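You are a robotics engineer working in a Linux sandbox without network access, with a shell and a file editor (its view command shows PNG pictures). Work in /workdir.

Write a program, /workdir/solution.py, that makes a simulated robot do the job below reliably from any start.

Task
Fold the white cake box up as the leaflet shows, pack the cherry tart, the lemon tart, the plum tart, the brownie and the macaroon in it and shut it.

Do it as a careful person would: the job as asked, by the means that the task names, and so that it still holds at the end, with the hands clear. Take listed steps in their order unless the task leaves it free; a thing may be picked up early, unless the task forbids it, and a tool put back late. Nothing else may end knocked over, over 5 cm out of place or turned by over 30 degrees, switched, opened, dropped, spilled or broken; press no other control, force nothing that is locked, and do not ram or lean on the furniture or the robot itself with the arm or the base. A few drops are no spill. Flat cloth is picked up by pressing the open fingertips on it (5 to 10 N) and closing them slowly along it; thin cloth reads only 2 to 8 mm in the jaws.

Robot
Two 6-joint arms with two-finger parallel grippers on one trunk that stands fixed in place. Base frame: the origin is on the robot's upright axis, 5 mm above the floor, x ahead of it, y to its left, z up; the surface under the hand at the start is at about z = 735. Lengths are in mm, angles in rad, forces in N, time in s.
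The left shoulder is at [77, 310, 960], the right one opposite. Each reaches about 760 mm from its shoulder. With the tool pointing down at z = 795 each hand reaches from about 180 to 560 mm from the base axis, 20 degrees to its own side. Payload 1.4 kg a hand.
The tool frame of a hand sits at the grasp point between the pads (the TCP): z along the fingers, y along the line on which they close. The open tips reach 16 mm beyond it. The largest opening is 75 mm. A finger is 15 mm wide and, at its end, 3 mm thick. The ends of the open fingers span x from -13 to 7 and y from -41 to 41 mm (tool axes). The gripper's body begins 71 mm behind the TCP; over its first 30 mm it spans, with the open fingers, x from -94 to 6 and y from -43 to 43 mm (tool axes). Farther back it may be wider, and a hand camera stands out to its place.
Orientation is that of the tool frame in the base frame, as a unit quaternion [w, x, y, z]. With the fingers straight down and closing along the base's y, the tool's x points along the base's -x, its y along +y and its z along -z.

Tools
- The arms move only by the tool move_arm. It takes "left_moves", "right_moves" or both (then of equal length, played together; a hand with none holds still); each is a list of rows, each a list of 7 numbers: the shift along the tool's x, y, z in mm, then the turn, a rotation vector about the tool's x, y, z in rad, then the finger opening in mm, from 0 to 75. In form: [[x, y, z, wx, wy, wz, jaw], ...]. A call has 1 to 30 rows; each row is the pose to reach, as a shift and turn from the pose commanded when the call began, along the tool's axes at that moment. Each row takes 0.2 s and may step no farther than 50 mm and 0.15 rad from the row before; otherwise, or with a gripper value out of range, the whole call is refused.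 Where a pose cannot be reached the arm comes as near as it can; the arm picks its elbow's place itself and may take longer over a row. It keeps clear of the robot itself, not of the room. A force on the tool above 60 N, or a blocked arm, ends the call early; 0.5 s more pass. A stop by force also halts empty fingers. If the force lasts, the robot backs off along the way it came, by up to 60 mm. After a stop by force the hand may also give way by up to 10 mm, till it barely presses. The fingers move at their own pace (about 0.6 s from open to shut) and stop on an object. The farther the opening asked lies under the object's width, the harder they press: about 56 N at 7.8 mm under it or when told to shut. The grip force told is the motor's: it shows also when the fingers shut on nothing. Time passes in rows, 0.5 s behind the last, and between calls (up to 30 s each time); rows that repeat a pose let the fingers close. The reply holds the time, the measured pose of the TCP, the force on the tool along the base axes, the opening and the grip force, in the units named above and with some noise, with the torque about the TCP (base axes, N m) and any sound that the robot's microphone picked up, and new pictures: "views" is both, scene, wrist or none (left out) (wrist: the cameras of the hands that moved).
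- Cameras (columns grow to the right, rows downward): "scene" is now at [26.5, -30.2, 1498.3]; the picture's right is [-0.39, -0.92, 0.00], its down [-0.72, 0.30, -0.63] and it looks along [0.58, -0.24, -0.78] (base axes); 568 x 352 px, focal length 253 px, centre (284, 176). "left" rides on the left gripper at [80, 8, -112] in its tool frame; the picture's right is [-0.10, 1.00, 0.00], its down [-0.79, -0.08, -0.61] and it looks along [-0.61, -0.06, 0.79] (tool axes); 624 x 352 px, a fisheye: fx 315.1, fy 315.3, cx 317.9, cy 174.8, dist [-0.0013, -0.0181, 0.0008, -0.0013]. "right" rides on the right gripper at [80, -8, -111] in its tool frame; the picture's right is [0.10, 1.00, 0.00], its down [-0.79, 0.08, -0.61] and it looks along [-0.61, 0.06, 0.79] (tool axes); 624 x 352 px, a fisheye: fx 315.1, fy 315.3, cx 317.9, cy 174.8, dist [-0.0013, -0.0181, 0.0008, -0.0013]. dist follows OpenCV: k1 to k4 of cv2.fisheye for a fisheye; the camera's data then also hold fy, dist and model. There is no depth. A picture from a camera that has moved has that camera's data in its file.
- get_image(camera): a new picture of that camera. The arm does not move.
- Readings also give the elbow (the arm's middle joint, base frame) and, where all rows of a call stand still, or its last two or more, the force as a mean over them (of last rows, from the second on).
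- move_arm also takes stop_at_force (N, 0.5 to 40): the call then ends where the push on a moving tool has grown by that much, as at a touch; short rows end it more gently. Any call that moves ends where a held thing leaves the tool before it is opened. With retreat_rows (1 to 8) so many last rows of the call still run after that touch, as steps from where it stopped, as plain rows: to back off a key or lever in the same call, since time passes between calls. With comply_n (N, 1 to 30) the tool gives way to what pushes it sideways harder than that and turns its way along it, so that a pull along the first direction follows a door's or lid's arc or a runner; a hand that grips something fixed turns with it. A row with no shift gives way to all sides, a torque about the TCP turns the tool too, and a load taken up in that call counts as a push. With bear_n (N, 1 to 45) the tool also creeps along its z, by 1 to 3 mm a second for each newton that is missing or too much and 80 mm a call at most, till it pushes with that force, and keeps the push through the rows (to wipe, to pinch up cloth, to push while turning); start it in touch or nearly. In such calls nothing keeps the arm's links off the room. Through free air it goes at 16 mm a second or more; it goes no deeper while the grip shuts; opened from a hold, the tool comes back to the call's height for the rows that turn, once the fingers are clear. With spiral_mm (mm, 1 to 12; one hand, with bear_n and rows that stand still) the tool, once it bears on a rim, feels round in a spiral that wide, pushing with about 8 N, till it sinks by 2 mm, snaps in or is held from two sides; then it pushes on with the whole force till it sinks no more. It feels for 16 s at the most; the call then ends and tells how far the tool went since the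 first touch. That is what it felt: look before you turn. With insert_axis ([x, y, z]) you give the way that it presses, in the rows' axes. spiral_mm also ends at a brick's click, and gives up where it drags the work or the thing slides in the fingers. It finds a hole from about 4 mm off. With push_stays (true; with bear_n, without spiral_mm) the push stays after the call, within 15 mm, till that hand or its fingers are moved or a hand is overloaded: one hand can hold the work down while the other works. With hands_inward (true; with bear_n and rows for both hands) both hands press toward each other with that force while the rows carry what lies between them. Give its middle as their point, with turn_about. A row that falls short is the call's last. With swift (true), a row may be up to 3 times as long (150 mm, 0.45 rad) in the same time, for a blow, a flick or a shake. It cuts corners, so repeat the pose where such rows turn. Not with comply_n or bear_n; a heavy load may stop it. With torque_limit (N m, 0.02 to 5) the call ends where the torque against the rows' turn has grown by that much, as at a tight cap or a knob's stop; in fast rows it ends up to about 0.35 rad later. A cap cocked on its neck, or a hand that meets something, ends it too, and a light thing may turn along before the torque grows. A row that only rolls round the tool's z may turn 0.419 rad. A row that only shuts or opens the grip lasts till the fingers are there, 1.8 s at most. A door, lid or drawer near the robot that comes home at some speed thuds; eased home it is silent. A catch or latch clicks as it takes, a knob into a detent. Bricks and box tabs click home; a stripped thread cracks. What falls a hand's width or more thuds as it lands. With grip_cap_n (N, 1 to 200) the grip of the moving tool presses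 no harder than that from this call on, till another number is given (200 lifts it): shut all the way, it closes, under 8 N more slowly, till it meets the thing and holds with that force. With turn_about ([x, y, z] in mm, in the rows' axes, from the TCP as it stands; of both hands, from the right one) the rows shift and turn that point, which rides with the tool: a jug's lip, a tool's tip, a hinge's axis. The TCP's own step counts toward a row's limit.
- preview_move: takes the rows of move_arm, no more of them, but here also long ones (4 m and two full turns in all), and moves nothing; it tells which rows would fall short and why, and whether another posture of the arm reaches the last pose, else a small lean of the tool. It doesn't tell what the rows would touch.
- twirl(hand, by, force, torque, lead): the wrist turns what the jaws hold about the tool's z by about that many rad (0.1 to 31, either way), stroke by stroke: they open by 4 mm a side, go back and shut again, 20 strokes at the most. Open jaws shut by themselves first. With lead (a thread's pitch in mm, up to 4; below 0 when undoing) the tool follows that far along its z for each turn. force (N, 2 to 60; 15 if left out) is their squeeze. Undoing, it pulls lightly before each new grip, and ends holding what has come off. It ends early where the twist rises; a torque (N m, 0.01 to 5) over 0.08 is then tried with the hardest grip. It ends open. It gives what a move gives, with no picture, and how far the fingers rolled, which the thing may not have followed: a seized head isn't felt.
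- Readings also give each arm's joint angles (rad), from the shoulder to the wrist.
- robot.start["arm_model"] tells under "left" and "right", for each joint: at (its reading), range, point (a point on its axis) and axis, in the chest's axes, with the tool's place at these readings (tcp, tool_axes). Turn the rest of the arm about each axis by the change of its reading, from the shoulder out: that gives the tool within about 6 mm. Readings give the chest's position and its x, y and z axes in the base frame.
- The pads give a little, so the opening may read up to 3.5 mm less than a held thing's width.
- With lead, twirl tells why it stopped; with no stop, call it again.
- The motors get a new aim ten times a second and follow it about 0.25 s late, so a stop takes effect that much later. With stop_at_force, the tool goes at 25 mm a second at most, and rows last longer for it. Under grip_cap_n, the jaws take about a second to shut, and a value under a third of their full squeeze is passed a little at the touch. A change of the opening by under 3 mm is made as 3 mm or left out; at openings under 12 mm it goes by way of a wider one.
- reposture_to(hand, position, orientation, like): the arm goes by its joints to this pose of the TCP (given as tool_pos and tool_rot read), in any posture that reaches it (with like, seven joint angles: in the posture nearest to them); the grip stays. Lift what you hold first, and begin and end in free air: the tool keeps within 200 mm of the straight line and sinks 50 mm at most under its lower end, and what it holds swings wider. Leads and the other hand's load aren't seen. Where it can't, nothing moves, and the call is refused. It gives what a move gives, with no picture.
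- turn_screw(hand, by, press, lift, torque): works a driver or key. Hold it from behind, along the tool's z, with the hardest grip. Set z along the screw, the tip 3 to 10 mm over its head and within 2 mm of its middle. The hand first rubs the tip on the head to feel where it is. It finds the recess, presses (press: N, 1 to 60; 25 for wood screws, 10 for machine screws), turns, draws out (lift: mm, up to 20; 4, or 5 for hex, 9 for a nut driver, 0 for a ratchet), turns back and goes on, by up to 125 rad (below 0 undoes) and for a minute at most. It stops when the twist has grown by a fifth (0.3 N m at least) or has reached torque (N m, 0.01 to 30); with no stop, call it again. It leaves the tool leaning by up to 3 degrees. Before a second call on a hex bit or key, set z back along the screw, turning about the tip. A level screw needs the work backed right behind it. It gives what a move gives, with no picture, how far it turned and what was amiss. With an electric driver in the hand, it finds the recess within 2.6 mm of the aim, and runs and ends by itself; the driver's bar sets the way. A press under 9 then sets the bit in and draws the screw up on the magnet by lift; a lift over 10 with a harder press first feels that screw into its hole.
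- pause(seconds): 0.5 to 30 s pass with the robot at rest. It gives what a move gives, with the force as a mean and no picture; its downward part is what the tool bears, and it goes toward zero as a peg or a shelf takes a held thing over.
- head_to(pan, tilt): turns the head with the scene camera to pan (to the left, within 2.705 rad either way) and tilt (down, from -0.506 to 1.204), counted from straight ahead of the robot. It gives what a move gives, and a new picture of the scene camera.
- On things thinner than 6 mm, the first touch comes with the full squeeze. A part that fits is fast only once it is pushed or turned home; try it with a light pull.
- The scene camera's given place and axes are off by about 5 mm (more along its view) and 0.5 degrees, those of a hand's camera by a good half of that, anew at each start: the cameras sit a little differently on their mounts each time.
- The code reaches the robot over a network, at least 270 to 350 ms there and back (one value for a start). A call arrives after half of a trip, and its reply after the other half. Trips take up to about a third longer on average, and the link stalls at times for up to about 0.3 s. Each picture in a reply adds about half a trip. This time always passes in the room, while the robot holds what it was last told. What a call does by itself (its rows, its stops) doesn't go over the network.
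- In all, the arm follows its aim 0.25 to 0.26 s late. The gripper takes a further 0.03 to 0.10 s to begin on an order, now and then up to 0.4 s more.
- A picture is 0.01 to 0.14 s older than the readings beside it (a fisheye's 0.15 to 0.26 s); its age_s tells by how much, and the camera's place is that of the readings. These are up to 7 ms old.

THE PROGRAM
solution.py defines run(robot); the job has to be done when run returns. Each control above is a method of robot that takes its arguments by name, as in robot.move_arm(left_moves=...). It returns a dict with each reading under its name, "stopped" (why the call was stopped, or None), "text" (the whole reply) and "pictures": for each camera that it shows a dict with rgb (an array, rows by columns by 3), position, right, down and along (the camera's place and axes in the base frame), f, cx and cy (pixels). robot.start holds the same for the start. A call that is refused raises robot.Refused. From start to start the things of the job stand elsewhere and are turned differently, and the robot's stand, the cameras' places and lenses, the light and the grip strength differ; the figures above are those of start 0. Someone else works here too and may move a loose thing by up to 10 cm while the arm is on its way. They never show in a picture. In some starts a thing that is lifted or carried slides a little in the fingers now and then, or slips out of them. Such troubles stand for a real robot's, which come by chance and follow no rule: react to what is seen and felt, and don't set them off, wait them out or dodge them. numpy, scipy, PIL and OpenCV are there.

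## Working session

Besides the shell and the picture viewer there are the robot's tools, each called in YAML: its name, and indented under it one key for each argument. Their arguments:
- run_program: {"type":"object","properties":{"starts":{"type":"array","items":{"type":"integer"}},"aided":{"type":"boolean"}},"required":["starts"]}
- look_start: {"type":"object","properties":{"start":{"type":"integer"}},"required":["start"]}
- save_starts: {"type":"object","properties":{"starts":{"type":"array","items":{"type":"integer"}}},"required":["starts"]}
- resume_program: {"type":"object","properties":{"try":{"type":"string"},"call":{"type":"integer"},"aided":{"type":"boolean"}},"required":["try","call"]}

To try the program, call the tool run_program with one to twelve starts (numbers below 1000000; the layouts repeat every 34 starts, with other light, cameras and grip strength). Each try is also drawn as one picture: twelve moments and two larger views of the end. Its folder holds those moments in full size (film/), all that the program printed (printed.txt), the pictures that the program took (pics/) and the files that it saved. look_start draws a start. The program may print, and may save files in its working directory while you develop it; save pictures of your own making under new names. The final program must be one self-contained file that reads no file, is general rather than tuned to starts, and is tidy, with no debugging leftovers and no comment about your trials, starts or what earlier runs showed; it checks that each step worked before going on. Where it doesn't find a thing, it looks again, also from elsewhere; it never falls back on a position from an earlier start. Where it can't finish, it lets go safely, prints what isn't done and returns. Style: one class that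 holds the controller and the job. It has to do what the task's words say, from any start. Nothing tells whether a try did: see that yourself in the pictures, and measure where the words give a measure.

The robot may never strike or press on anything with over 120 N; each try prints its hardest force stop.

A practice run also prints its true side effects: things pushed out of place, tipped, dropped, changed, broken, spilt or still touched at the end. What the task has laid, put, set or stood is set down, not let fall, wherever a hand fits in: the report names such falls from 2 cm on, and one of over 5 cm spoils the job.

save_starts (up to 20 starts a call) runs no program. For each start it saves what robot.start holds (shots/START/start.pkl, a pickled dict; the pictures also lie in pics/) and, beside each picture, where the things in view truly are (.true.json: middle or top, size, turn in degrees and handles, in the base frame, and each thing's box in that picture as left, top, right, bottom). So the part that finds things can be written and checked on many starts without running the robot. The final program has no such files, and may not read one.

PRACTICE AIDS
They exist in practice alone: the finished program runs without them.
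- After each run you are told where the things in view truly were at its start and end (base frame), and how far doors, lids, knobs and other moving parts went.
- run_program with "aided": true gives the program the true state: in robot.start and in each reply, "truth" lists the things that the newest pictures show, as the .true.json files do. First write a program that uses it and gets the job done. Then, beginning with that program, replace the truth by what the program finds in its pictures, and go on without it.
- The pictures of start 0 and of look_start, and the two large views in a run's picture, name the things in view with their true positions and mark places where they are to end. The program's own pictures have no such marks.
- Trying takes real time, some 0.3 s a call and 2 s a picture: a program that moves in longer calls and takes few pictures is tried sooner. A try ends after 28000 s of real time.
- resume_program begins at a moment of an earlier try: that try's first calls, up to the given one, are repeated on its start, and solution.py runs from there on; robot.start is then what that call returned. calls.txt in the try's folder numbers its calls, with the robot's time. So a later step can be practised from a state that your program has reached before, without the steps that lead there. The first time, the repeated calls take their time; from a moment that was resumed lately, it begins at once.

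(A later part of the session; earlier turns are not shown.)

run_program:
  starts: [159,160,161,162,163,164,165,166,167,168,169,170]

```text
start 159: the program ran to its end; ended at 1372 s after 356 calls; force stops 0; side effects: none; picture: runs/176_start159/film.png
truly, at the start (base frame, mm): white cake box middle [480.0, -284.0, 743.0], turned 166.0 degrees; cherry tart middle [494.0, 191.0, 764.0], turned 84.0 degrees; white cake box inside top [480.0, -285.0, 744.0], turned 166.0 degrees; lemon tart middle [485.0, 112.0, 764.0], turned 121.0 degrees; plum tart middle [476.0, 32.0, 764.0], turned 158.0 degrees; brownie middle [416.0, 164.0, 765.0], turned 92.0 degrees; macaroon middle [406.0, 74.0, 766.0], turned 84.0 degrees; cooling board middle [448.0, 115.0, 747.0], turned 174.0 degrees; white cake box right front ear middle [394.0, -149.0, 743.0], turned to 0.0 degrees (shut 90.0, open 0.0); white cake box right side middle [367.0, -255.0, 743.0], turned to 0.0 degrees (shut 90.0, open 0.0); white cake box front wall middle [507.0, -180.0, 743.0], turned to -0.0 degrees (shut 90.0, open 0.0); white cake box wall top middle [513.0, -157.0, 743.0], turned to -0.0 degrees (shut 90.0, open 0.0); white cake box inner wall middle [519.0, -134.0, 743.0], turned to 0.0 degrees (shut 90.0, open 0.0); white cake box right back ear middle [341.0, -358.0, 743.0], turned to 0.0 degrees (shut 90.0, open 0.0); white cake box back wall middle [454.0, -388.0, 743.0], turned to -0.0 degrees (shut 90.0, open 0.0); white cake box right lid wing middle [323.0, -462.0, 743.0], turned to 0.0 degrees (shut 90.0, open 0.0)
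truly, at the end (base frame, mm): white cake box middle [435.0, -133.0, 743.0], turned 176.0 degrees; white cake box inside top [435.0, -134.0, 744.0], turned 176.0 degrees; white cake box right back ear middle [356.0, -211.0, 763.0], turned to 89.3 degrees (shut 90.0, open 0.0); white cake box back wall middle [429.0, -220.0, 763.0], turned to 87.1 degrees (shut 90.0, open 0.0); white cake box right lid wing middle [342.0, -131.0, 765.0], turned to 89.5 degrees (shut 90.0, open 0.0); white cake box right side middle [338.0, -126.0, 763.0], turned to 89.6 degrees (shut 90.0, open 0.0)
truly, parts that move: white cake box right front ear turns from 90 (shut) to 0 (open) degrees: 0 at the start, -11.4 to 148.8 on the way, 89.5 at the end; white cake box right side turns from 90 (shut) to 0 (open) degrees: 0 at the start, 0 to 139.7 on the way, 89.6 at the end; white cake box front wall turns from 90 (shut) to 0 (open) degrees: -0 at the start, -0.1 to 91.4 on the way, 89.3 at the end; white cake box wall top turns from 90 (shut) to 0 (open) degrees: -0 at the start, -0 to 123.5 on the way, 90.9 at the end; white cake box inner wall turns from 90 (shut) to 0 (open) degrees: 0 at the start, -1.1 to 110.1 on the way, 88.3 at the end; white cake box right back ear turns from 90 (shut) to 0 (open) degrees: 0 at the start, -11.4 to 171 on the way, 89.3 at the end; white cake box back wall turns from 90 (shut) to 0 (open) degrees: -0 at the start, -0.3 to 90.8 on the way, 87.1 at the end; white cake box right lid wing turns from 90 (shut) to 0 (open) degrees: 0 at the start, 0 to 164.6 on the way, 89.5 at the end
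The box is folded, packed and shut.

start 160: the program ran to its end; ended at 1229 s after 334 calls; force stops 1, the hardest at 112 N; side effects: none; picture: runs/176_start160/film.png
truly, at the start (base frame, mm): white cake box middle [458.0, -119.0, 751.0], turned 168.0 degrees; cherry tart middle [326.0, 176.0, 773.0], turned -88.0 degrees; white cake box inside top [458.0, -120.0, 753.0], turned 168.0 degrees; lemon tart middle [324.0, 256.0, 773.0], turned -51.0 degrees; plum tart middle [322.0, 336.0, 773.0], turned -14.0 degrees; brownie middle [400.0, 214.0, 774.0], turned -80.0 degrees; macaroon middle [398.0, 304.0, 774.0], turned -88.0 degrees; cooling board middle [361.0, 257.0, 756.0], turned 2.0 degrees; white cake box right side middle [344.0, -94.0, 751.0], turned to 0.0 degrees (shut 90.0, open 0.0); white cake box right front ear middle [367.0, 12.0, 751.0], turned to 0.0 degrees (shut 90.0, open 0.0); white cake box right back ear middle [322.0, -198.0, 751.0], turned to 0.0 degrees (shut 90.0, open 0.0); white cake box front wall middle [481.0, -14.0, 751.0], turned to -0.0 degrees (shut 90.0, open 0.0); white cake box wall top middle [486.0, 10.0, 751.0], turned to -0.0 degrees (shut 90.0, open 0.0); white cake box inner wall middle [490.0, 33.0, 751.0], turned to 0.0 degrees (shut 90.0, open 0.0); white cake box back wall middle [436.0, -223.0, 751.0], turned to -0.0 degrees (shut 90.0, open 0.0); white cake box right lid wing middle [309.0, -303.0, 751.0], turned to 0.0 degrees (shut 90.0, open 0.0)
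truly, at the end (base frame, mm): white cake box middle [412.0, -84.0, 751.0], turned -175.0 degrees; white cake box inside top [412.0, -85.0, 753.0], turned -175.0 degrees; cooling board middle [361.0, 257.0, 756.0], turned 2.0 degrees; white cake box right back ear middle [347.0, -174.0, 772.0], turned to 89.5 degrees (shut 90.0, open 0.0); white cake box back wall middle [420.0, -170.0, 772.0], turned to 89.1 degrees (shut 90.0, open 0.0)
truly, parts that move: white cake box right side turns from 90 (shut) to 0 (open) degrees: 0 at the start, 0 to 143.9 on the way, 89.8 at the end; white cake box right front ear turns from 90 (shut) to 0 (open) degrees: 0 at the start, -21.9 to 146.6 on the way, 89.5 at the end; white cake box right back ear turns from 90 (shut) to 0 (open) degrees: 0 at the start, -21.8 to 171.1 on the way, 89.5 at the end; white cake box front wall turns from 90 (shut) to 0 (open) degrees: -0 at the start, -0.1 to 91.6 on the way, 89.3 at the end; white cake box wall top turns from 90 (shut) to 0 (open) degrees: -0 at the start, -0 to 121.7 on the way, 90.9 at the end; white cake box inner wall turns from 90 (shut) to 0 (open) degrees: 0 at the start, -1.1 to 106.1 on the way, 88.1 at the end; white cake box back wall turns from 90 (shut) to 0 (open) degrees: -0 at the start, -0.4 to 90.8 on the way, 89.1 at the end; white cake box right lid wing turns from 90 (shut) to 0 (open) degrees: 0 at the start, 0 to 164.1 on the way, 89.3 at the end
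The box is folded, packed and shut.

start 161: the program ran to its end; ended at 453 s after 130 calls; force stops 0; side effects: none; picture: runs/176_start161/film.png
truly, at the start (base frame, mm): white cake box middle [487.0, -136.0, 745.0], turned 157.0 degrees; cherry tart middle [609.0, 199.0, 767.0], turned 9.0 degrees; white cake box inside top [486.0, -137.0, 747.0], turned 157.0 degrees; lemon tart middle [530.0, 187.0, 767.0], turned 46.0 degrees; plum tart middle [451.0, 175.0, 767.0], turned 83.0 degrees; brownie middle [563.0, 267.0, 768.0], turned 17.0 degrees; macaroon middle [474.0, 254.0, 768.0], turned 9.0 degrees; white cake box right side middle [379.0, -90.0, 745.0], turned to 0.0 degrees (shut 90.0, open 0.0); white cake box right back ear middle [338.0, -189.0, 745.0], turned to 0.0 degrees (shut 90.0, open 0.0); white cake box right front ear middle [421.0, 10.0, 745.0], turned to 0.0 degrees (shut 90.0, open 0.0); white cake box right lid wing middle [306.0, -290.0, 745.0], turned to 0.0 degrees (shut 90.0, open 0.0); white cake box back wall middle [446.0, -235.0, 745.0], turned to -0.0 degrees (shut 90.0, open 0.0); white cake box front wall middle [528.0, -37.0, 745.0], turned to -0.0 degrees (shut 90.0, open 0.0); white cake box wall top middle [538.0, -15.0, 745.0], turned to -0.0 degrees (shut 90.0, open 0.0); white cake box inner wall middle [547.0, 7.0, 745.0], turned to 0.0 degrees (shut 90.0, open 0.0); white cake box lid middle [407.0, -329.0, 745.0], turned to 0.0 degrees (shut 90.0, open 0.0)
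truly, at the end (base frame, mm): white cake box middle [441.0, -105.0, 745.0], turned -176.0 degrees; cherry tart middle [609.0, 199.0, 767.0], turned 9.0 degrees; white cake box inside top [441.0, -107.0, 747.0], turned -176.0 degrees; lemon tart middle [530.0, 187.0, 767.0], turned 46.0 degrees; plum tart middle [451.0, 175.0, 767.0], turned 83.0 degrees; brownie middle [563.0, 267.0, 768.0], turned 17.0 degrees; macaroon middle [474.0, 254.0, 768.0], turned 9.0 degrees; white cake box right lid wing middle [347.0, -324.0, 745.0], turned to 0.1 degrees (shut 90.0, open 0.0); white cake box lid flap middle [460.0, -412.0, 745.0], turned to 0.0 degrees (shut 90.0, open 0.0); white cake box lid middle [454.0, -314.0, 745.0], turned to -0.0 degrees (shut 90.0, open 0.0); white cake box right back ear middle [349.0, -218.0, 765.0], turned to 0.4 degrees (shut 90.0, open 0.0); white cake box back wall middle [448.0, -212.0, 745.0], turned to 0.0 degrees (shut 90.0, open 0.0); white cake box left lid wing middle [562.0, -310.0, 745.0], turned to 0.0 degrees (shut 90.0, open 0.0); white cake box right side middle [342.0, -112.0, 766.0], turned to 82.2 degrees (shut 90.0, open 0.0); cooling board middle [524.0, 224.0, 750.0], turned 99.0 degrees
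truly, parts that move: white cake box right side turns from 90 (shut) to 0 (open) degrees: 0 at the start, 0 to 139.3 on the way, 82.2 at the end; white cake box right back ear turns from 90 (shut) to 0 (open) degrees: 0 at the start, -10.5 to 0.4 on the way, 0.4 at the end; white cake box right front ear turns from 90 (shut) to 0 (open) degrees: 0 at the start, -10.5 to 0.4 on the way, 0.4 at the end; white cake box right lid wing turns from 90 (shut) to 0 (open) degrees: 0 at the start, 0 to 0.1 on the way, 0.1 at the end; white cake box back wall turns from 90 (shut) to 0 (open) degrees: -0 at the start, -0.1 to 0.1 on the way, 0 at the end; white cake box front wall turns from 90 (shut) to 0 (open) degrees: -0 at the start, -0 to -0 on the way, 0 at the end; white cake box wall top turns from 90 (shut) to 0 (open) degrees: -0 at the start, -0 to -0 on the way, 0 at the end; white cake box inner wall turns from 90 (shut) to 0 (open) degrees: 0 at the start, 0 to 0 on the way, 0 at the end
A try to fold the other side up failed: the arms do not reach.
A try to fold the other side up failed: the arms do not reach.
A try to fold the other side up failed: a flap springs back too far.
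A try to fold the other side up failed: the arms do not reach.
Not done: fold the other side up, fold the right back ear in, fold the left back ear in, fold the right front ear in, fold the left front ear in, crease the top of the front wall, fold the front wall up, roll the inner wall over and lock its tabs, fold the right wing in, fold the left wing in, fold the flap in, fold the back wall up, bring the box to where it can be shut, pack the cherry tart, pack the lemon tart, pack the plum tart, pack the brownie, pack the macaroon, shut the lid.

start 162: the program ran to its end; ended at 1303 s after 319 calls; force stops 0; side effects: none; picture: runs/176_start162/film.png
truly, at the start (base frame, mm): white cake box middle [478.0, -201.0, 739.0], turned -165.0 degrees; cherry tart middle [501.0, 255.0, 760.0], turned 151.0 degrees; white cake box inside top [478.0, -203.0, 740.0], turned -165.0 degrees; lemon tart middle [570.0, 216.0, 760.0], turned -172.0 degrees; plum tart middle [640.0, 176.0, 760.0], turned -135.0 degrees; brownie middle [495.0, 173.0, 761.0], turned 159.0 degrees; macaroon middle [573.0, 128.0, 762.0], turned 151.0 degrees; white cake box right front ear middle [337.0, -125.0, 739.0], turned to 0.0 degrees (shut 90.0, open 0.0); white cake box right side middle [365.0, -231.0, 739.0], turned to 0.0 degrees (shut 90.0, open 0.0); white cake box wall top middle [445.0, -74.0, 739.0], turned to -0.0 degrees (shut 90.0, open 0.0); white cake box front wall middle [451.0, -98.0, 739.0], turned to -0.0 degrees (shut 90.0, open 0.0); white cake box inner wall middle [439.0, -52.0, 739.0], turned to 0.0 degrees (shut 90.0, open 0.0); white cake box right back ear middle [392.0, -334.0, 739.0], turned to 0.0 degrees (shut 90.0, open 0.0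); white cake box left front ear middle [564.0, -67.0, 739.0], turned to 0.0 degrees (shut 90.0, open 0.0); white cake box back wall middle [505.0, -305.0, 739.0], turned to -0.0 degrees (shut 90.0, open 0.0); white cake box left side middle [591.0, -172.0, 739.0], turned to 0.0 degrees (shut 90.0, open 0.0)
truly, at the end (base frame, mm): white cake box middle [448.0, -88.0, 739.0], turned 176.0 degrees; white cake box inside top [448.0, -90.0, 740.0], turned 176.0 degrees; white cake box right back ear middle [369.0, -166.0, 759.0], turned to 89.3 degrees (shut 90.0, open 0.0); white cake box back wall middle [442.0, -175.0, 759.0], turned to 87.7 degrees (shut 90.0, open 0.0)
truly, parts that move: white cake box right front ear turns from 90 (shut) to 0 (open) degrees: 0 at the start, -24.2 to 141.7 on the way, 89.5 at the end; white cake box right side turns from 90 (shut) to 0 (open) degrees: 0 at the start, 0 to 146.9 on the way, 89.5 at the end; white cake box wall top turns from 90 (shut) to 0 (open) degrees: -0 at the start, -0.1 to 123.3 on the way, 91.3 at the end; white cake box front wall turns from 90 (shut) to 0 (open) degrees: -0 at the start, -0.1 to 89.8 on the way, 89.3 at the end; white cake box inner wall turns from 90 (shut) to 0 (open) degrees: 0 at the start, -1.2 to 108.7 on the way, 87.7 at the end; white cake box right back ear turns from 90 (shut) to 0 (open) degrees: 0 at the start, -24.5 to 172 on the way, 89.3 at the end; white cake box left front ear turns from 90 (shut) to 0 (open) degrees: 0 at the start, -24.6 to 148.1 on the way, 89.5 at the end; white cake box back wall turns from 90 (shut) to 0 (open) degrees: -0 at the start, -0.1 to 90.8 on the way, 87.7 at the end
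The box is folded, packed and shut.

start 163: the program ran to its end; ended at 1233 s after 305 calls; force stops 0; side effects: none; picture: runs/176_start163/film.png
truly, at the start (base frame, mm): white cake box middle [490.0, 3.0, 751.0], turned -142.0 degrees; cherry tart middle [563.0, 430.0, 773.0], turned 101.0 degrees; white cake box inside top [491.0, 2.0, 753.0], turned -142.0 degrees; lemon tart middle [577.0, 351.0, 773.0], turned 138.0 degrees; plum tart middle [591.0, 273.0, 773.0], turned 175.0 degrees; brownie middle [496.0, 381.0, 774.0], turned 109.0 degrees; macaroon middle [512.0, 293.0, 774.0], turned 101.0 degrees; white cake box right front ear middle [331.0, 16.0, 751.0], turned to -0.0 degrees (shut 90.0, open 0.0); white cake box inner wall middle [395.0, 125.0, 751.0], turned to 0.0 degrees (shut 90.0, open 0.0); white cake box wall top middle [409.0, 106.0, 751.0], turned to 0.0 degrees (shut 90.0, open 0.0); white cake box right side middle [398.0, -69.0, 751.0], turned to -0.0 degrees (shut 90.0, open 0.0); white cake box front wall middle [424.0, 87.0, 751.0], turned to -0.1 degrees (shut 90.0, open 0.0); cooling board middle [541.0, 344.0, 756.0], turned -169.0 degrees; white cake box right back ear middle [464.0, -153.0, 751.0], turned to 0.0 degrees (shut 90.0, open 0.0); white cake box left front ear middle [515.0, 161.0, 751.0], turned to -0.0 degrees (shut 90.0, open 0.0); white cake box back wall middle [556.0, -81.0, 751.0], turned to -0.0 degrees (shut 90.0, open 0.0)
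truly, at the end (base frame, mm): white cake box middle [435.0, -46.0, 751.0], turned -176.0 degrees; white cake box inside top [435.0, -48.0, 753.0], turned -176.0 degrees; cooling board middle [541.0, 344.0, 756.0], turned -169.0 degrees; white cake box right back ear middle [368.0, -134.0, 772.0], turned to 89.3 degrees (shut 90.0, open 0.0)
truly, parts that move: white cake box right front ear turns from 90 (shut) to 0 (open) degrees: -0 at the start, -19 to 150.5 on the way, 89.5 at the end; white cake box inner wall turns from 90 (shut) to 0 (open) degrees: 0 at the start, -1.1 to 108.4 on the way, 88.1 at the end; white cake box wall top turns from 90 (shut) to 0 (open) degrees: 0 at the start, 0 to 123.9 on the way, 91 at the end; white cake box right side turns from 90 (shut) to 0 (open) degrees: -0 at the start, -0 to 142.9 on the way, 89.5 at the end; white cake box front wall turns from 90 (shut) to 0 (open) degrees: -0.1 at the start, -0.1 to 89.8 on the way, 89.3 at the end; white cake box right back ear turns from 90 (shut) to 0 (open) degrees: 0 at the start, -19 to 172 on the way, 89.3 at the end; white cake box left front ear turns from 90 (shut) to 0 (open) degrees: -0 at the start, -18.2 to 146.2 on the way, 89.5 at the end; white cake box back wall turns from 90 (shut) to 0 (open) degrees: -0 at the start, -0.1 to 90.8 on the way, 87.1 at the end
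A try to pack the brownie failed: the brownie is not where it was.
The box is folded, packed and shut.

start 164: the program ran to its end; ended at 1147 s after 280 calls; force stops 0; side effects: none; picture: runs/176_start164/film.png
truly, at the start (base frame, mm): white cake box middle [420.0, -83.0, 749.0], turned -165.0 degrees; cherry tart middle [314.0, 300.0, 771.0], turned 163.0 degrees; white cake box inside top [421.0, -85.0, 751.0], turned -165.0 degrees; lemon tart middle [390.0, 276.0, 771.0], turned -160.0 degrees; plum tart middle [466.0, 252.0, 771.0], turned -123.0 degrees; brownie middle [325.0, 218.0, 772.0], turned 171.0 degrees; macaroon middle [411.0, 191.0, 772.0], turned 163.0 degrees; white cake box right front ear middle [279.0, -9.0, 749.0], turned to 0.0 degrees (shut 90.0, open 0.0); white cake box right side middle [307.0, -114.0, 749.0], turned to 0.0 degrees (shut 90.0, open 0.0); cooling board middle [379.0, 241.0, 754.0], turned -107.0 degrees; white cake box front wall middle [392.0, 21.0, 749.0], turned to -0.0 degrees (shut 90.0, open 0.0); white cake box wall top middle [386.0, 44.0, 749.0], turned to -0.0 degrees (shut 90.0, open 0.0); white cake box inner wall middle [379.0, 66.0, 749.0], turned to 0.0 degrees (shut 90.0, open 0.0); white cake box right back ear middle [336.0, -217.0, 749.0], turned to 0.0 degrees (shut 90.0, open 0.0); white cake box back wall middle [449.0, -186.0, 749.0], turned to -0.0 degrees (shut 90.0, open 0.0); white cake box left front ear middle [504.0, 53.0, 749.0], turned to 0.0 degrees (shut 90.0, open 0.0)
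truly, at the end (base frame, mm): white cake box middle [415.0, -76.0, 749.0], turned -177.0 degrees; white cake box inside top [415.0, -78.0, 751.0], turned -177.0 degrees; cooling board middle [379.0, 241.0, 754.0], turned -107.0 degrees; white cake box right back ear middle [346.0, -163.0, 770.0], turned to 89.4 degrees (shut 90.0, open 0.0); white cake box back wall middle [419.0, -163.0, 770.0], turned to 88.3 degrees (shut 90.0, open 0.0)
truly, parts that move: white cake box right front ear turns from 90 (shut) to 0 (open) degrees: 0 at the start, -20.8 to 148.2 on the way, 89.5 at the end; white cake box right side turns from 90 (shut) to 0 (open) degrees: 0 at the start, 0 to 143.6 on the way, 89.8 at the end; white cake box front wall turns from 90 (shut) to 0 (open) degrees: -0 at the start, -0.1 to 91 on the way, 89.3 at the end; white cake box wall top turns from 90 (shut) to 0 (open) degrees: -0 at the start, -0.1 to 122.9 on the way, 91.2 at the end; white cake box inner wall turns from 90 (shut) to 0 (open) degrees: 0 at the start, -1.2 to 109 on the way, 87.9 at the end; white cake box right back ear turns from 90 (shut) to 0 (open) degrees: 0 at the start, -20.7 to 172 on the way, 89.4 at the end; white cake box back wall turns from 90 (shut) to 0 (open) degrees: -0 at the start, -0.1 to 90.8 on the way, 88.3 at the end; white cake box left front ear turns from 90 (shut) to 0 (open) degrees: 0 at the start, -20.9 to 146.1 on the way, 89.5 at the end
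The box is folded, packed and shut.

start 165: the program ran to its end; ended at 1273 s after 310 calls; force stops 0; side effects: none; picture: runs/176_start165/film.png
truly, at the start (base frame, mm): white cake box middle [478.0, -219.0, 743.0], turned 169.0 degrees; cherry tart middle [523.0, 82.0, 765.0], turned -128.0 degrees; white cake box inside top [478.0, -220.0, 745.0], turned 169.0 degrees; lemon tart middle [573.0, 145.0, 765.0], turned -91.0 degrees; plum tart middle [623.0, 207.0, 765.0], turned -54.0 degrees; brownie middle [604.0, 63.0, 766.0], turned -120.0 degrees; macaroon middle [660.0, 134.0, 766.0], turned -128.0 degrees; white cake box right side middle [363.0, -197.0, 743.0], turned to 0.0 degrees (shut 90.0, open 0.0); white cake box right front ear middle [383.0, -90.0, 743.0], turned to 0.0 degrees (shut 90.0, open 0.0); white cake box right back ear middle [344.0, -302.0, 743.0], turned to 0.0 degrees (shut 90.0, open 0.0); white cake box front wall middle [498.0, -113.0, 743.0], turned to -0.0 degrees (shut 90.0, open 0.0); white cake box wall top middle [502.0, -90.0, 743.0], turned to -0.0 degrees (shut 90.0, open 0.0); white cake box inner wall middle [507.0, -67.0, 743.0], turned to 0.0 degrees (shut 90.0, open 0.0); white cake box back wall middle [458.0, -324.0, 743.0], turned to -0.0 degrees (shut 90.0, open 0.0); white cake box right lid wing middle [333.0, -407.0, 743.0], turned to 0.0 degrees (shut 90.0, open 0.0); cooling board middle [602.0, 122.0, 748.0], turned -38.0 degrees
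truly, at the end (base frame, mm): white cake box middle [419.0, -101.0, 743.0], turned -174.0 degrees; white cake box inside top [420.0, -103.0, 745.0], turned -174.0 degrees; white cake box right back ear middle [355.0, -191.0, 764.0], turned to 89.5 degrees (shut 90.0, open 0.0); white cake box back wall middle [428.0, -187.0, 764.0], turned to 89.2 degrees (shut 90.0, open 0.0); white cake box right lid wing middle [328.0, -113.0, 765.0], turned to 88.8 degrees (shut 90.0, open 0.0); white cake box right side middle [323.0, -110.0, 764.0], turned to 90.0 degrees (shut 90.0, open 0.0)
truly, parts that move: white cake box right side turns from 90 (shut) to 0 (open) degrees: 0 at the start, 0 to 141.6 on the way, 90 at the end; white cake box right front ear turns from 90 (shut) to 0 (open) degrees: 0 at the start, -15.5 to 145.7 on the way, 89.5 at the end; white cake box right back ear turns from 90 (shut) to 0 (open) degrees: 0 at the start, -15.5 to 172 on the way, 89.5 at the end; white cake box front wall turns from 90 (shut) to 0 (open) degrees: -0 at the start, -0.4 to 91.2 on the way, 89.3 at the end; white cake box wall top turns from 90 (shut) to 0 (open) degrees: -0 at the start, -0.1 to 125.9 on the way, 90.4 at the end; white cake box inner wall turns from 90 (shut) to 0 (open) degrees: 0 at the start, -1.2 to 113.4 on the way, 88.6 at the end; white cake box back wall turns from 90 (shut) to 0 (open) degrees: -0 at the start, -0.3 to 90.7 on the way, 89.2 at the end; white cake box right lid wing turns from 90 (shut) to 0 (open) degrees: 0 at the start, 0 to 163.1 on the way, 88.8 at the end
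The box is folded, packed and shut.

start 166: the program ran to its end; ended at 1370 s after 321 calls; force stops 0; side effects: none; picture: runs/176_start166/film.png
truly, at the start (base frame, mm): white cake box middle [485.0, -19.0, 738.0], turned -168.0 degrees; cherry tart middle [411.0, 355.0, 759.0], turned 155.0 degrees; white cake box inside top [486.0, -21.0, 740.0], turned -168.0 degrees; lemon tart middle [483.0, 320.0, 759.0], turned -168.0 degrees; plum tart middle [555.0, 286.0, 759.0], turned -131.0 degrees; brownie middle [411.0, 272.0, 761.0], turned 163.0 degrees; macaroon middle [492.0, 233.0, 761.0], turned 155.0 degrees; white cake box right side middle [370.0, -42.0, 738.0], turned to 0.0 degrees (shut 90.0, open 0.0); white cake box right front ear middle [349.0, 64.0, 738.0], turned to 0.0 degrees (shut 90.0, open 0.0); white cake box right back ear middle [392.0, -147.0, 738.0], turned to 0.0 degrees (shut 90.0, open 0.0); white cake box front wall middle [464.0, 86.0, 738.0], turned to -0.0 degrees (shut 90.0, open 0.0); cooling board middle [468.0, 287.0, 743.0], turned -115.0 degrees; white cake box wall top middle [459.0, 110.0, 738.0], turned to -0.0 degrees (shut 90.0, open 0.0); white cake box inner wall middle [454.0, 133.0, 738.0], turned to 0.0 degrees (shut 90.0, open 0.0); white cake box back wall middle [507.0, -124.0, 738.0], turned to -0.0 degrees (shut 90.0, open 0.0); white cake box right lid wing middle [422.0, -248.0, 738.0], turned to 0.0 degrees (shut 90.0, open 0.0)
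truly, at the end (base frame, mm): white cake box middle [428.0, -72.0, 738.0], turned -175.0 degrees; white cake box inside top [428.0, -73.0, 740.0], turned -175.0 degrees; cooling board middle [468.0, 287.0, 743.0], turned -115.0 degrees; white cake box right back ear middle [362.0, -161.0, 759.0], turned to 89.3 degrees (shut 90.0, open 0.0); white cake box back wall middle [435.0, -159.0, 759.0], turned to 87.7 degrees (shut 90.0, open 0.0)
truly, parts that move: white cake box right side turns from 90 (shut) to 0 (open) degrees: 0 at the start, 0 to 143.5 on the way, 89.5 at the end; white cake box right front ear turns from 90 (shut) to 0 (open) degrees: 0 at the start, -20.4 to 151.8 on the way, 89.5 at the end; white cake box right back ear turns from 90 (shut) to 0 (open) degrees: 0 at the start, -20.3 to 172 on the way, 89.3 at the end; white cake box front wall turns from 90 (shut) to 0 (open) degrees: -0 at the start, -0.1 to 91 on the way, 89.3 at the end; white cake box wall top turns from 90 (shut) to 0 (open) degrees: -0 at the start, -0 to 119.1 on the way, 90.7 at the end; white cake box inner wall turns from 90 (shut) to 0 (open) degrees: 0 at the start, -1.2 to 109.5 on the way, 88.5 at the end; white cake box back wall turns from 90 (shut) to 0 (open) degrees: -0 at the start, -0.1 to 91 on the way, 87.7 at the end; white cake box right lid wing turns from 90 (shut) to 0 (open) degrees: 0 at the start, 0 to 165 on the way, 89.2 at the end
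A try to fold the back wall up failed: the back wall did not come up.
The box is folded, packed and shut.

start 167: the program ran to its end; ended at 1290 s after 315 calls; force stops 0; side effects: none; picture: runs/176_start167/film.png
truly, at the start (base frame, mm): white cake box middle [410.0, -6.0, 733.0], turned -164.0 degrees; cherry tart middle [317.0, 404.0, 754.0], turned 107.0 degrees; white cake box inside top [411.0, -7.0, 734.0], turned -164.0 degrees; lemon tart middle [339.0, 327.0, 754.0], turned 144.0 degrees; plum tart middle [361.0, 250.0, 754.0], turned -179.0 degrees; brownie middle [255.0, 349.0, 755.0], turned 115.0 degrees; macaroon middle [280.0, 262.0, 756.0], turned 107.0 degrees; white cake box right front ear middle [268.0, 67.0, 733.0], turned to 0.0 degrees (shut 90.0, open 0.0); white cake box right side middle [297.0, -38.0, 733.0], turned to 0.0 degrees (shut 90.0, open 0.0); white cake box front wall middle [381.0, 97.0, 733.0], turned to -0.0 degrees (shut 90.0, open 0.0); white cake box wall top middle [374.0, 120.0, 733.0], turned to -0.0 degrees (shut 90.0, open 0.0); white cake box inner wall middle [368.0, 143.0, 733.0], turned to 0.0 degrees (shut 90.0, open 0.0); cooling board middle [304.0, 316.0, 737.0], turned -163.0 degrees; white cake box right back ear middle [327.0, -140.0, 733.0], turned to 0.0 degrees (shut 90.0, open 0.0); white cake box back wall middle [440.0, -109.0, 733.0], turned to -0.0 degrees (shut 90.0, open 0.0); white cake box left front ear middle [493.0, 131.0, 733.0], turned to 0.0 degrees (shut 90.0, open 0.0)
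truly, at the end (base frame, mm): white cake box middle [407.0, -30.0, 733.0], turned -178.0 degrees; white cake box inside top [407.0, -31.0, 734.0], turned -178.0 degrees; cooling board middle [303.0, 316.0, 737.0], turned -163.0 degrees
truly, parts that move: white cake box right front ear turns from 90 (shut) to 0 (open) degrees: 0 at the start, -37.6 to 151.8 on the way, 89.5 at the end; white cake box right side turns from 90 (shut) to 0 (open) degrees: 0 at the start, 0 to 149.4 on the way, 89.5 at the end; white cake box front wall turns from 90 (shut) to 0 (open) degrees: -0 at the start, -0.1 to 90.8 on the way, 89.3 at the end; white cake box wall top turns from 90 (shut) to 0 (open) degrees: -0 at the start, -0 to 121.2 on the way, 91.5 at the end; white cake box inner wall turns from 90 (shut) to 0 (open) degrees: 0 at the start, -1.2 to 109.4 on the way, 87.6 at the end; white cake box right back ear turns from 90 (shut) to 0 (open) degrees: 0 at the start, -37.5 to 172 on the way, 89.3 at the end; white cake box back wall turns from 90 (shut) to 0 (open) degrees: -0 at the start, -0.2 to 90.7 on the way, 87.1 at the end; white cake box left front ear turns from 90 (shut) to 0 (open) degrees: 0 at the start, -20.7 to 150.3 on the way, 89.5 at the end
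A try to pack the brownie failed: the brownie is not where it was.
The box is folded, packed and shut.

start 168: the program ran to its end; ended at 1215 s after 305 calls; force stops 0; side effects: none; picture: runs/176_start168/film.png
truly, at the start (base frame, mm): white cake box middle [437.0, -155.0, 745.0], turned -154.0 degrees; cherry tart middle [516.0, 118.0, 767.0], turned 8.0 degrees; white cake box inside top [438.0, -157.0, 747.0], turned -154.0 degrees; lemon tart middle [436.0, 108.0, 767.0], turned 45.0 degrees; plum tart middle [357.0, 98.0, 767.0], turned 82.0 degrees; brownie middle [470.0, 187.0, 768.0], turned 16.0 degrees; macaroon middle [381.0, 176.0, 768.0], turned 8.0 degrees; white cake box right front ear middle [284.0, -110.0, 745.0], turned to 0.0 degrees (shut 90.0, open 0.0); white cake box front wall middle [389.0, -59.0, 745.0], turned to -0.0 degrees (shut 90.0, open 0.0); white cake box wall top middle [379.0, -38.0, 745.0], turned to -0.0 degrees (shut 90.0, open 0.0); white cake box right side middle [332.0, -208.0, 745.0], turned to 0.0 degrees (shut 90.0, open 0.0); white cake box inner wall middle [368.0, -17.0, 745.0], turned to 0.0 degrees (shut 90.0, open 0.0); cooling board middle [431.0, 144.0, 750.0], turned 98.0 degrees; white cake box right back ear middle [380.0, -303.0, 745.0], turned to 0.0 degrees (shut 90.0, open 0.0); white cake box left front ear middle [493.0, -6.0, 745.0], turned to 0.0 degrees (shut 90.0, open 0.0); white cake box back wall middle [485.0, -252.0, 745.0], turned to -0.0 degrees (shut 90.0, open 0.0)
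truly, at the end (base frame, mm): white cake box middle [407.0, -72.0, 745.0], turned -174.0 degrees; cherry tart middle [460.0, -107.0, 758.0], turned -22.0 degrees; white cake box inside top [407.0, -74.0, 747.0], turned -174.0 degrees; lemon tart middle [454.0, -40.0, 758.0], turned 31.0 degrees; plum tart middle [363.0, -118.0, 758.0], turned 22.0 degrees; brownie middle [470.0, 187.0, 768.0], turned 16.0 degrees; macaroon middle [381.0, 176.0, 768.0], turned 8.0 degrees; white cake box lid flap middle [437.0, -338.0, 861.0], turned to 50.8 degrees (shut 90.0, open 0.0); white cake box right lid wing middle [337.0, -270.0, 820.0], turned to 89.9 degrees (shut 90.0, open 0.0); white cake box lid middle [429.0, -265.0, 805.0], turned to -0.3 degrees (shut 90.0, open 0.0); white cake box left lid wing middle [519.0, -249.0, 820.0], turned to 91.7 degrees (shut 90.0, open 0.0); white cake box right back ear middle [344.0, -164.0, 766.0], turned to 88.9 degrees (shut 90.0, open 0.0); white cake box back wall middle [419.0, -176.0, 756.0], turned to 29.5 degrees (shut 90.0, open 0.0)
truly, parts that move: white cake box right front ear turns from 90 (shut) to 0 (open) degrees: 0 at the start, -8.9 to 150 on the way, 89.5 at the end; white cake box front wall turns from 90 (shut) to 0 (open) degrees: -0 at the start, -0.1 to 91.4 on the way, 89.3 at the end; white cake box wall top turns from 90 (shut) to 0 (open) degrees: -0 at the start, -0 to 125.5 on the way, 91.2 at the end; white cake box right side turns from 90 (shut) to 0 (open) degrees: 0 at the start, 0 to 138.6 on the way, 89.7 at the end; white cake box inner wall turns from 90 (shut) to 0 (open) degrees: 0 at the start, -1 to 109.1 on the way, 87.9 at the end; white cake box right back ear turns from 90 (shut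) to 0 (open) degrees: 0 at the start, -8.9 to 172 on the way, 88.9 at the end; white cake box left front ear turns from 90 (shut) to 0 (open) degrees: 0 at the start, -19.2 to 147.5 on the way, 89.5 at the end; white cake box back wall turns from 90 (shut) to 0 (open) degrees: -0 at the start, -3.1 to 69.2 on the way, 29.5 at the end
A try to fold the back wall up failed: the back wall did not come up.
A try to pack the brownie failed: the brownie is not seen well inside the box.
A try to pack the brownie failed: the brownie is not seen well inside the box.
A try to pack the brownie failed: the brownie is not seen well inside the box.
A try to pack the brownie failed: the brownie is not seen well inside the box.
Not done: pack the brownie, pack the macaroon, shut the lid.

start 169: the program ran to its end; ended at 1579 s after 369 calls; force stops 0; side effects: none; picture: runs/176_start169/film.png
truly, at the start (base frame, mm): white cake box middle [479.0, -208.0, 740.0], turned 158.0 degrees; cherry tart middle [729.0, 100.0, 761.0], turned 14.0 degrees; white cake box inside top [479.0, -209.0, 742.0], turned 158.0 degrees; lemon tart middle [651.0, 82.0, 761.0], turned 51.0 degrees; plum tart middle [573.0, 64.0, 761.0], turned 88.0 degrees; brownie middle [677.0, 164.0, 763.0], turned 22.0 degrees; macaroon middle [589.0, 144.0, 763.0], turned 14.0 degrees; white cake box right side middle [371.0, -163.0, 740.0], turned to 0.0 degrees (shut 90.0, open 0.0); white cake box right back ear middle [331.0, -262.0, 740.0], turned to 0.0 degrees (shut 90.0, open 0.0); white cake box right front ear middle [413.0, -63.0, 740.0], turned to 0.0 degrees (shut 90.0, open 0.0); white cake box right lid wing middle [299.0, -363.0, 740.0], turned to 0.0 degrees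 (shut 90.0, open 0.0); white cake box back wall middle [438.0, -307.0, 740.0], turned to -0.0 degrees (shut 90.0, open 0.0); white cake box front wall middle [520.0, -109.0, 740.0], turned to -0.0 degrees (shut 90.0, open 0.0); white cake box wall top middle [529.0, -87.0, 740.0], turned to -0.0 degrees (shut 90.0, open 0.0); white cake box inner wall middle [538.0, -65.0, 740.0], turned to 0.0 degrees (shut 90.0, open 0.0); white cake box lid middle [399.0, -401.0, 740.0], turned to 0.0 degrees (shut 90.0, open 0.0)
truly, at the end (base frame, mm): white cake box middle [422.0, -84.0, 740.0], turned 174.0 degrees; white cake box inside top [422.0, -86.0, 742.0], turned 174.0 degrees; white cake box right back ear middle [341.0, -160.0, 761.0], turned to 89.3 degrees (shut 90.0, open 0.0); white cake box back wall middle [413.0, -171.0, 761.0], turned to 87.6 degrees (shut 90.0, open 0.0)
truly, parts that move: white cake box right side turns from 90 (shut) to 0 (open) degrees: 0 at the start, 0 to 139.3 on the way, 89.5 at the end; white cake box right back ear turns from 90 (shut) to 0 (open) degrees: 0 at the start, -11.1 to 171.2 on the way, 89.3 at the end; white cake box right front ear turns from 90 (shut) to 0 (open) degrees: 0 at the start, -10.5 to 148.4 on the way, 89.5 at the end; white cake box right lid wing turns from 90 (shut) to 0 (open) degrees: 0 at the start, 0 to 164.2 on the way, 91.6 at the end; white cake box back wall turns from 90 (shut) to 0 (open) degrees: -0 at the start, -2.4 to 90.7 on the way, 87.6 at the end; white cake box front wall turns from 90 (shut) to 0 (open) degrees: -0 at the start, -0.8 to 91.4 on the way, 89.3 at the end; white cake box wall top turns from 90 (shut) to 0 (open) degrees: -0 at the start, -0 to 124.1 on the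 way, 84.4 at the end; white cake box inner wall turns from 90 (shut) to 0 (open) degrees: 0 at the start, -0.8 to 109.6 on the way, 94.8 at the end
The box is folded, packed and shut.

start 170: the program ran to its end; ended at 1381 s after 343 calls; force stops 0; side effects: none; picture: runs/176_start170/film.png
truly, at the start (base frame, mm): white cake box middle [455.0, -252.0, 736.0], turned 179.0 degrees; cherry tart middle [754.0, 150.0, 758.0], turned 83.0 degrees; white cake box inside top [455.0, -254.0, 738.0], turned 179.0 degrees; lemon tart middle [743.0, 71.0, 758.0], turned 120.0 degrees; plum tart middle [731.0, -8.0, 758.0], turned 157.0 degrees; brownie middle [675.0, 125.0, 759.0], turned 91.0 degrees; macaroon middle [663.0, 36.0, 759.0], turned 83.0 degrees; white cake box right side middle [338.0, -250.0, 736.0], turned to 0.0 degrees (shut 90.0, open 0.0); white cake box right front ear middle [340.0, -141.0, 736.0], turned to 0.0 degrees (shut 90.0, open 0.0); white cake box front wall middle [457.0, -145.0, 736.0], turned to -0.0 degrees (shut 90.0, open 0.0); white cake box wall top middle [458.0, -121.0, 736.0], turned to -0.0 degrees (shut 90.0, open 0.0); white cake box right back ear middle [336.0, -356.0, 736.0], turned to 0.0 degrees (shut 90.0, open 0.0); white cake box inner wall middle [458.0, -98.0, 736.0], turned to 0.0 degrees (shut 90.0, open 0.0); white cake box back wall middle [453.0, -359.0, 736.0], turned to -0.0 degrees (shut 90.0, open 0.0); white cake box left side middle [572.0, -255.0, 736.0], turned to 0.0 degrees (shut 90.0, open 0.0); white cake box left front ear middle [574.0, -146.0, 736.0], turned to 0.0 degrees (shut 90.0, open 0.0)
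truly, at the end (base frame, mm): white cake box middle [457.0, -113.0, 736.0], turned 172.0 degrees; white cake box inside top [457.0, -115.0, 738.0], turned 172.0 degrees; brownie middle [419.0, -75.0, 750.0], turned -5.0 degrees; white cake box right back ear middle [373.0, -186.0, 757.0], turned to 89.3 degrees (shut 90.0, open 0.0); white cake box back wall middle [445.0, -200.0, 757.0], turned to 87.1 degrees (shut 90.0, open 0.0)
truly, parts that move: white cake box right side turns from 90 (shut) to 0 (open) degrees: 0 at the start, 0 to 144.1 on the way, 89.5 at the end; white cake box right front ear turns from 90 (shut) to 0 (open) degrees: 0 at the start, -21.8 to 142.9 on the way, 89.5 at the end; white cake box front wall turns from 90 (shut) to 0 (open) degrees: -0 at the start, -0.1 to 90.8 on the way, 89.3 at the end; white cake box wall top turns from 90 (shut) to 0 (open) degrees: -0 at the start, -0.1 to 124.2 on the way, 91.1 at the end; white cake box right back ear turns from 90 (shut) to 0 (open) degrees: 0 at the start, -21.8 to 172 on the way, 89.3 at the end; white cake box inner wall turns from 90 (shut) to 0 (open) degrees: 0 at the start, -1.2 to 109.2 on the way, 88 at the end; white cake box back wall turns from 90 (shut) to 0 (open) degrees: -0 at the start, -0.1 to 91 on the way, 87.1 at the end; white cake box left side turns from 90 (shut) to 0 (open) degrees: 0 at the start, 0 to 143 on the way, 89.5 at the end
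A try to fold the back wall up failed: the back wall did not come up.
A try to pack the lemon tart failed: the lemon tart is not where it was.
A try to shut the lid failed: the left arm cannot reach a pose.
The box is folded, packed and shut.
```

```bash
cd /workdir; ls runs/176_start160 runs/176_start160/film; ls runs/176_start160/pics | head -5; ls runs/176_start160/pics | wc -l; head -c 1200 runs/176_start160/calls.txt; grep -n -i "force\|stop" runs/176_start160/calls.txt | cut -c1-250 | head; cat dev/en.py; df -h /workdir | tail -1
```

```text
runs/176_start160:
calls.txt
film
film.png
pics
printed.txt
solution.py

runs/176_start160/film:
00_0s.png
01_155s.png
02_436s.png
03_585s.png
04_779s.png
05_852s.png
06_909s.png
07_1001s.png
08_1107s.png
09_1180s.png
10_1203s.png
11_1229s.png
000_left.json
000_left.png
000_right.json
000_right.png
000_scene.json
370
1 5.0 s move_arm
2 6.5 s head_to
3 13.4 s move_arm
4 19.8 s move_arm
5 26.2 s move_arm
6 32.0 s move_arm
7 38.4 s move_arm
8 45.9 s move_arm
9 50.8 s move_arm
10 54.0 s move_arm
11 55.1 s move_arm
12 56.1 s move_arm
13 57.2 s move_arm
14 58.2 s move_arm
15 59.3 s move_arm
16 60.3 s move_arm
17 67.8 s move_arm
18 71.1 s move_arm
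19 74.4 s move_arm
20 75.5 s move_arm
21 76.5 s move_arm
22 77.5 s move_arm
23 78.5 s move_arm
24 79.6 s move_arm
25 80.7 s move_arm
26 87.3 s move_arm
27 90.6 s move_arm
28 98.0 s move_arm
29 99.0 s move_arm
30 102.5 s move_arm
31 109.9 s move_arm
32 112.0 s move_arm
33 115.4 s move_arm
34 123.0 s move_arm
35 125.0 s move_arm
36 128.4 s move_arm
37 136.0 s move_arm
38 138.2 s move_arm
39 141.7 s move_arm
40 149.3 s move_arm
41 151.3 s move_arm
42 154.8 s move_arm
43 159.6 s move_arm
44 162.9 s move_arm
45 164.0 s move_arm
46 165.1 s move_arm
47 166.1 s move_arm
48 167.1 s move_arm
49 168.2 s move_arm
50 169.2 s move_arm
51 176.4 s move_arm
52 180.0 s move_arm
53 187.4 s move_arm
54 188.4 s move_arm
55 192.5 s move_arm
56 200.4 s move_arm
57 202.9 s move_arm
58 206.9 s move_arm
59 215.5 s move_arm
60 217.5 s move_arm
61 221.5 s move_arm
62 229.6 s move_arm
6"""en.py pattern: last true state of each run"""
import sys; sys.path.insert(0,'/workdir/dev')
from ov import *
for run in runs(sys.argv[1]):
    L=load(run); p=L[-1][2]['pre']; T=p['truth']; n=p['ncall']
    if p['left']!=1: continue
    b=T['white cake box']; R=S.about(S.UP,b['yaw'])
    print(run,' '.join(f"{k}={T[k]['now']:.0f}"+('' if n-p['tt'][k]<5 else '?') for k in('back','lid','flap','wingR','wingL','front')),'z',T['lid']['centre'][2]-b['centre'][2],'est',np.degrees([p['x'][S.ANGLE[k]] for k in('back','lid')]).round() if hasattr(S,'ANGLE') else '',' '.join(f"{k[0]}{((np.array(T[k]['centre'])-b['centre'])@R)[:2].round().astype(int)}".replace('  ',' ') for k in S.PASTRIES))
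/dev/vda        252G   36G   46G  44% /
```

```bash
cd /workdir; cat > dev/ends.py <<'E'
"""ends.py run: the last pictures that each try took of the box"""
import sys,glob,cv2,numpy as np
ims=[]
for d in sorted(glob.glob(f'/workdir/runs/{sys.argv[1]}_start*')):
    f=sorted(glob.glob(d+'/film/*.png'))[-1]; a=cv2.imread(f); h,w=a.shape[:2]
    a=cv2.resize(a,(480,int(480*h/w)),interpolation=cv2.INTER_AREA); cv2.putText(a,d[-3:],(4,20),0,.7,(0,255,255),2); ims.append(a)
while len(ims)%4: ims.append(0*ims[0])
cv2.imwrite('/tmp/a.png',np.vstack([np.hstack(ims[i:i+4]) for i in range(0,len(ims),4)])); print(h,w)
E
rm -f /tmp/*.png; python3 dev/ends.py 176
```

```text
400 640
```

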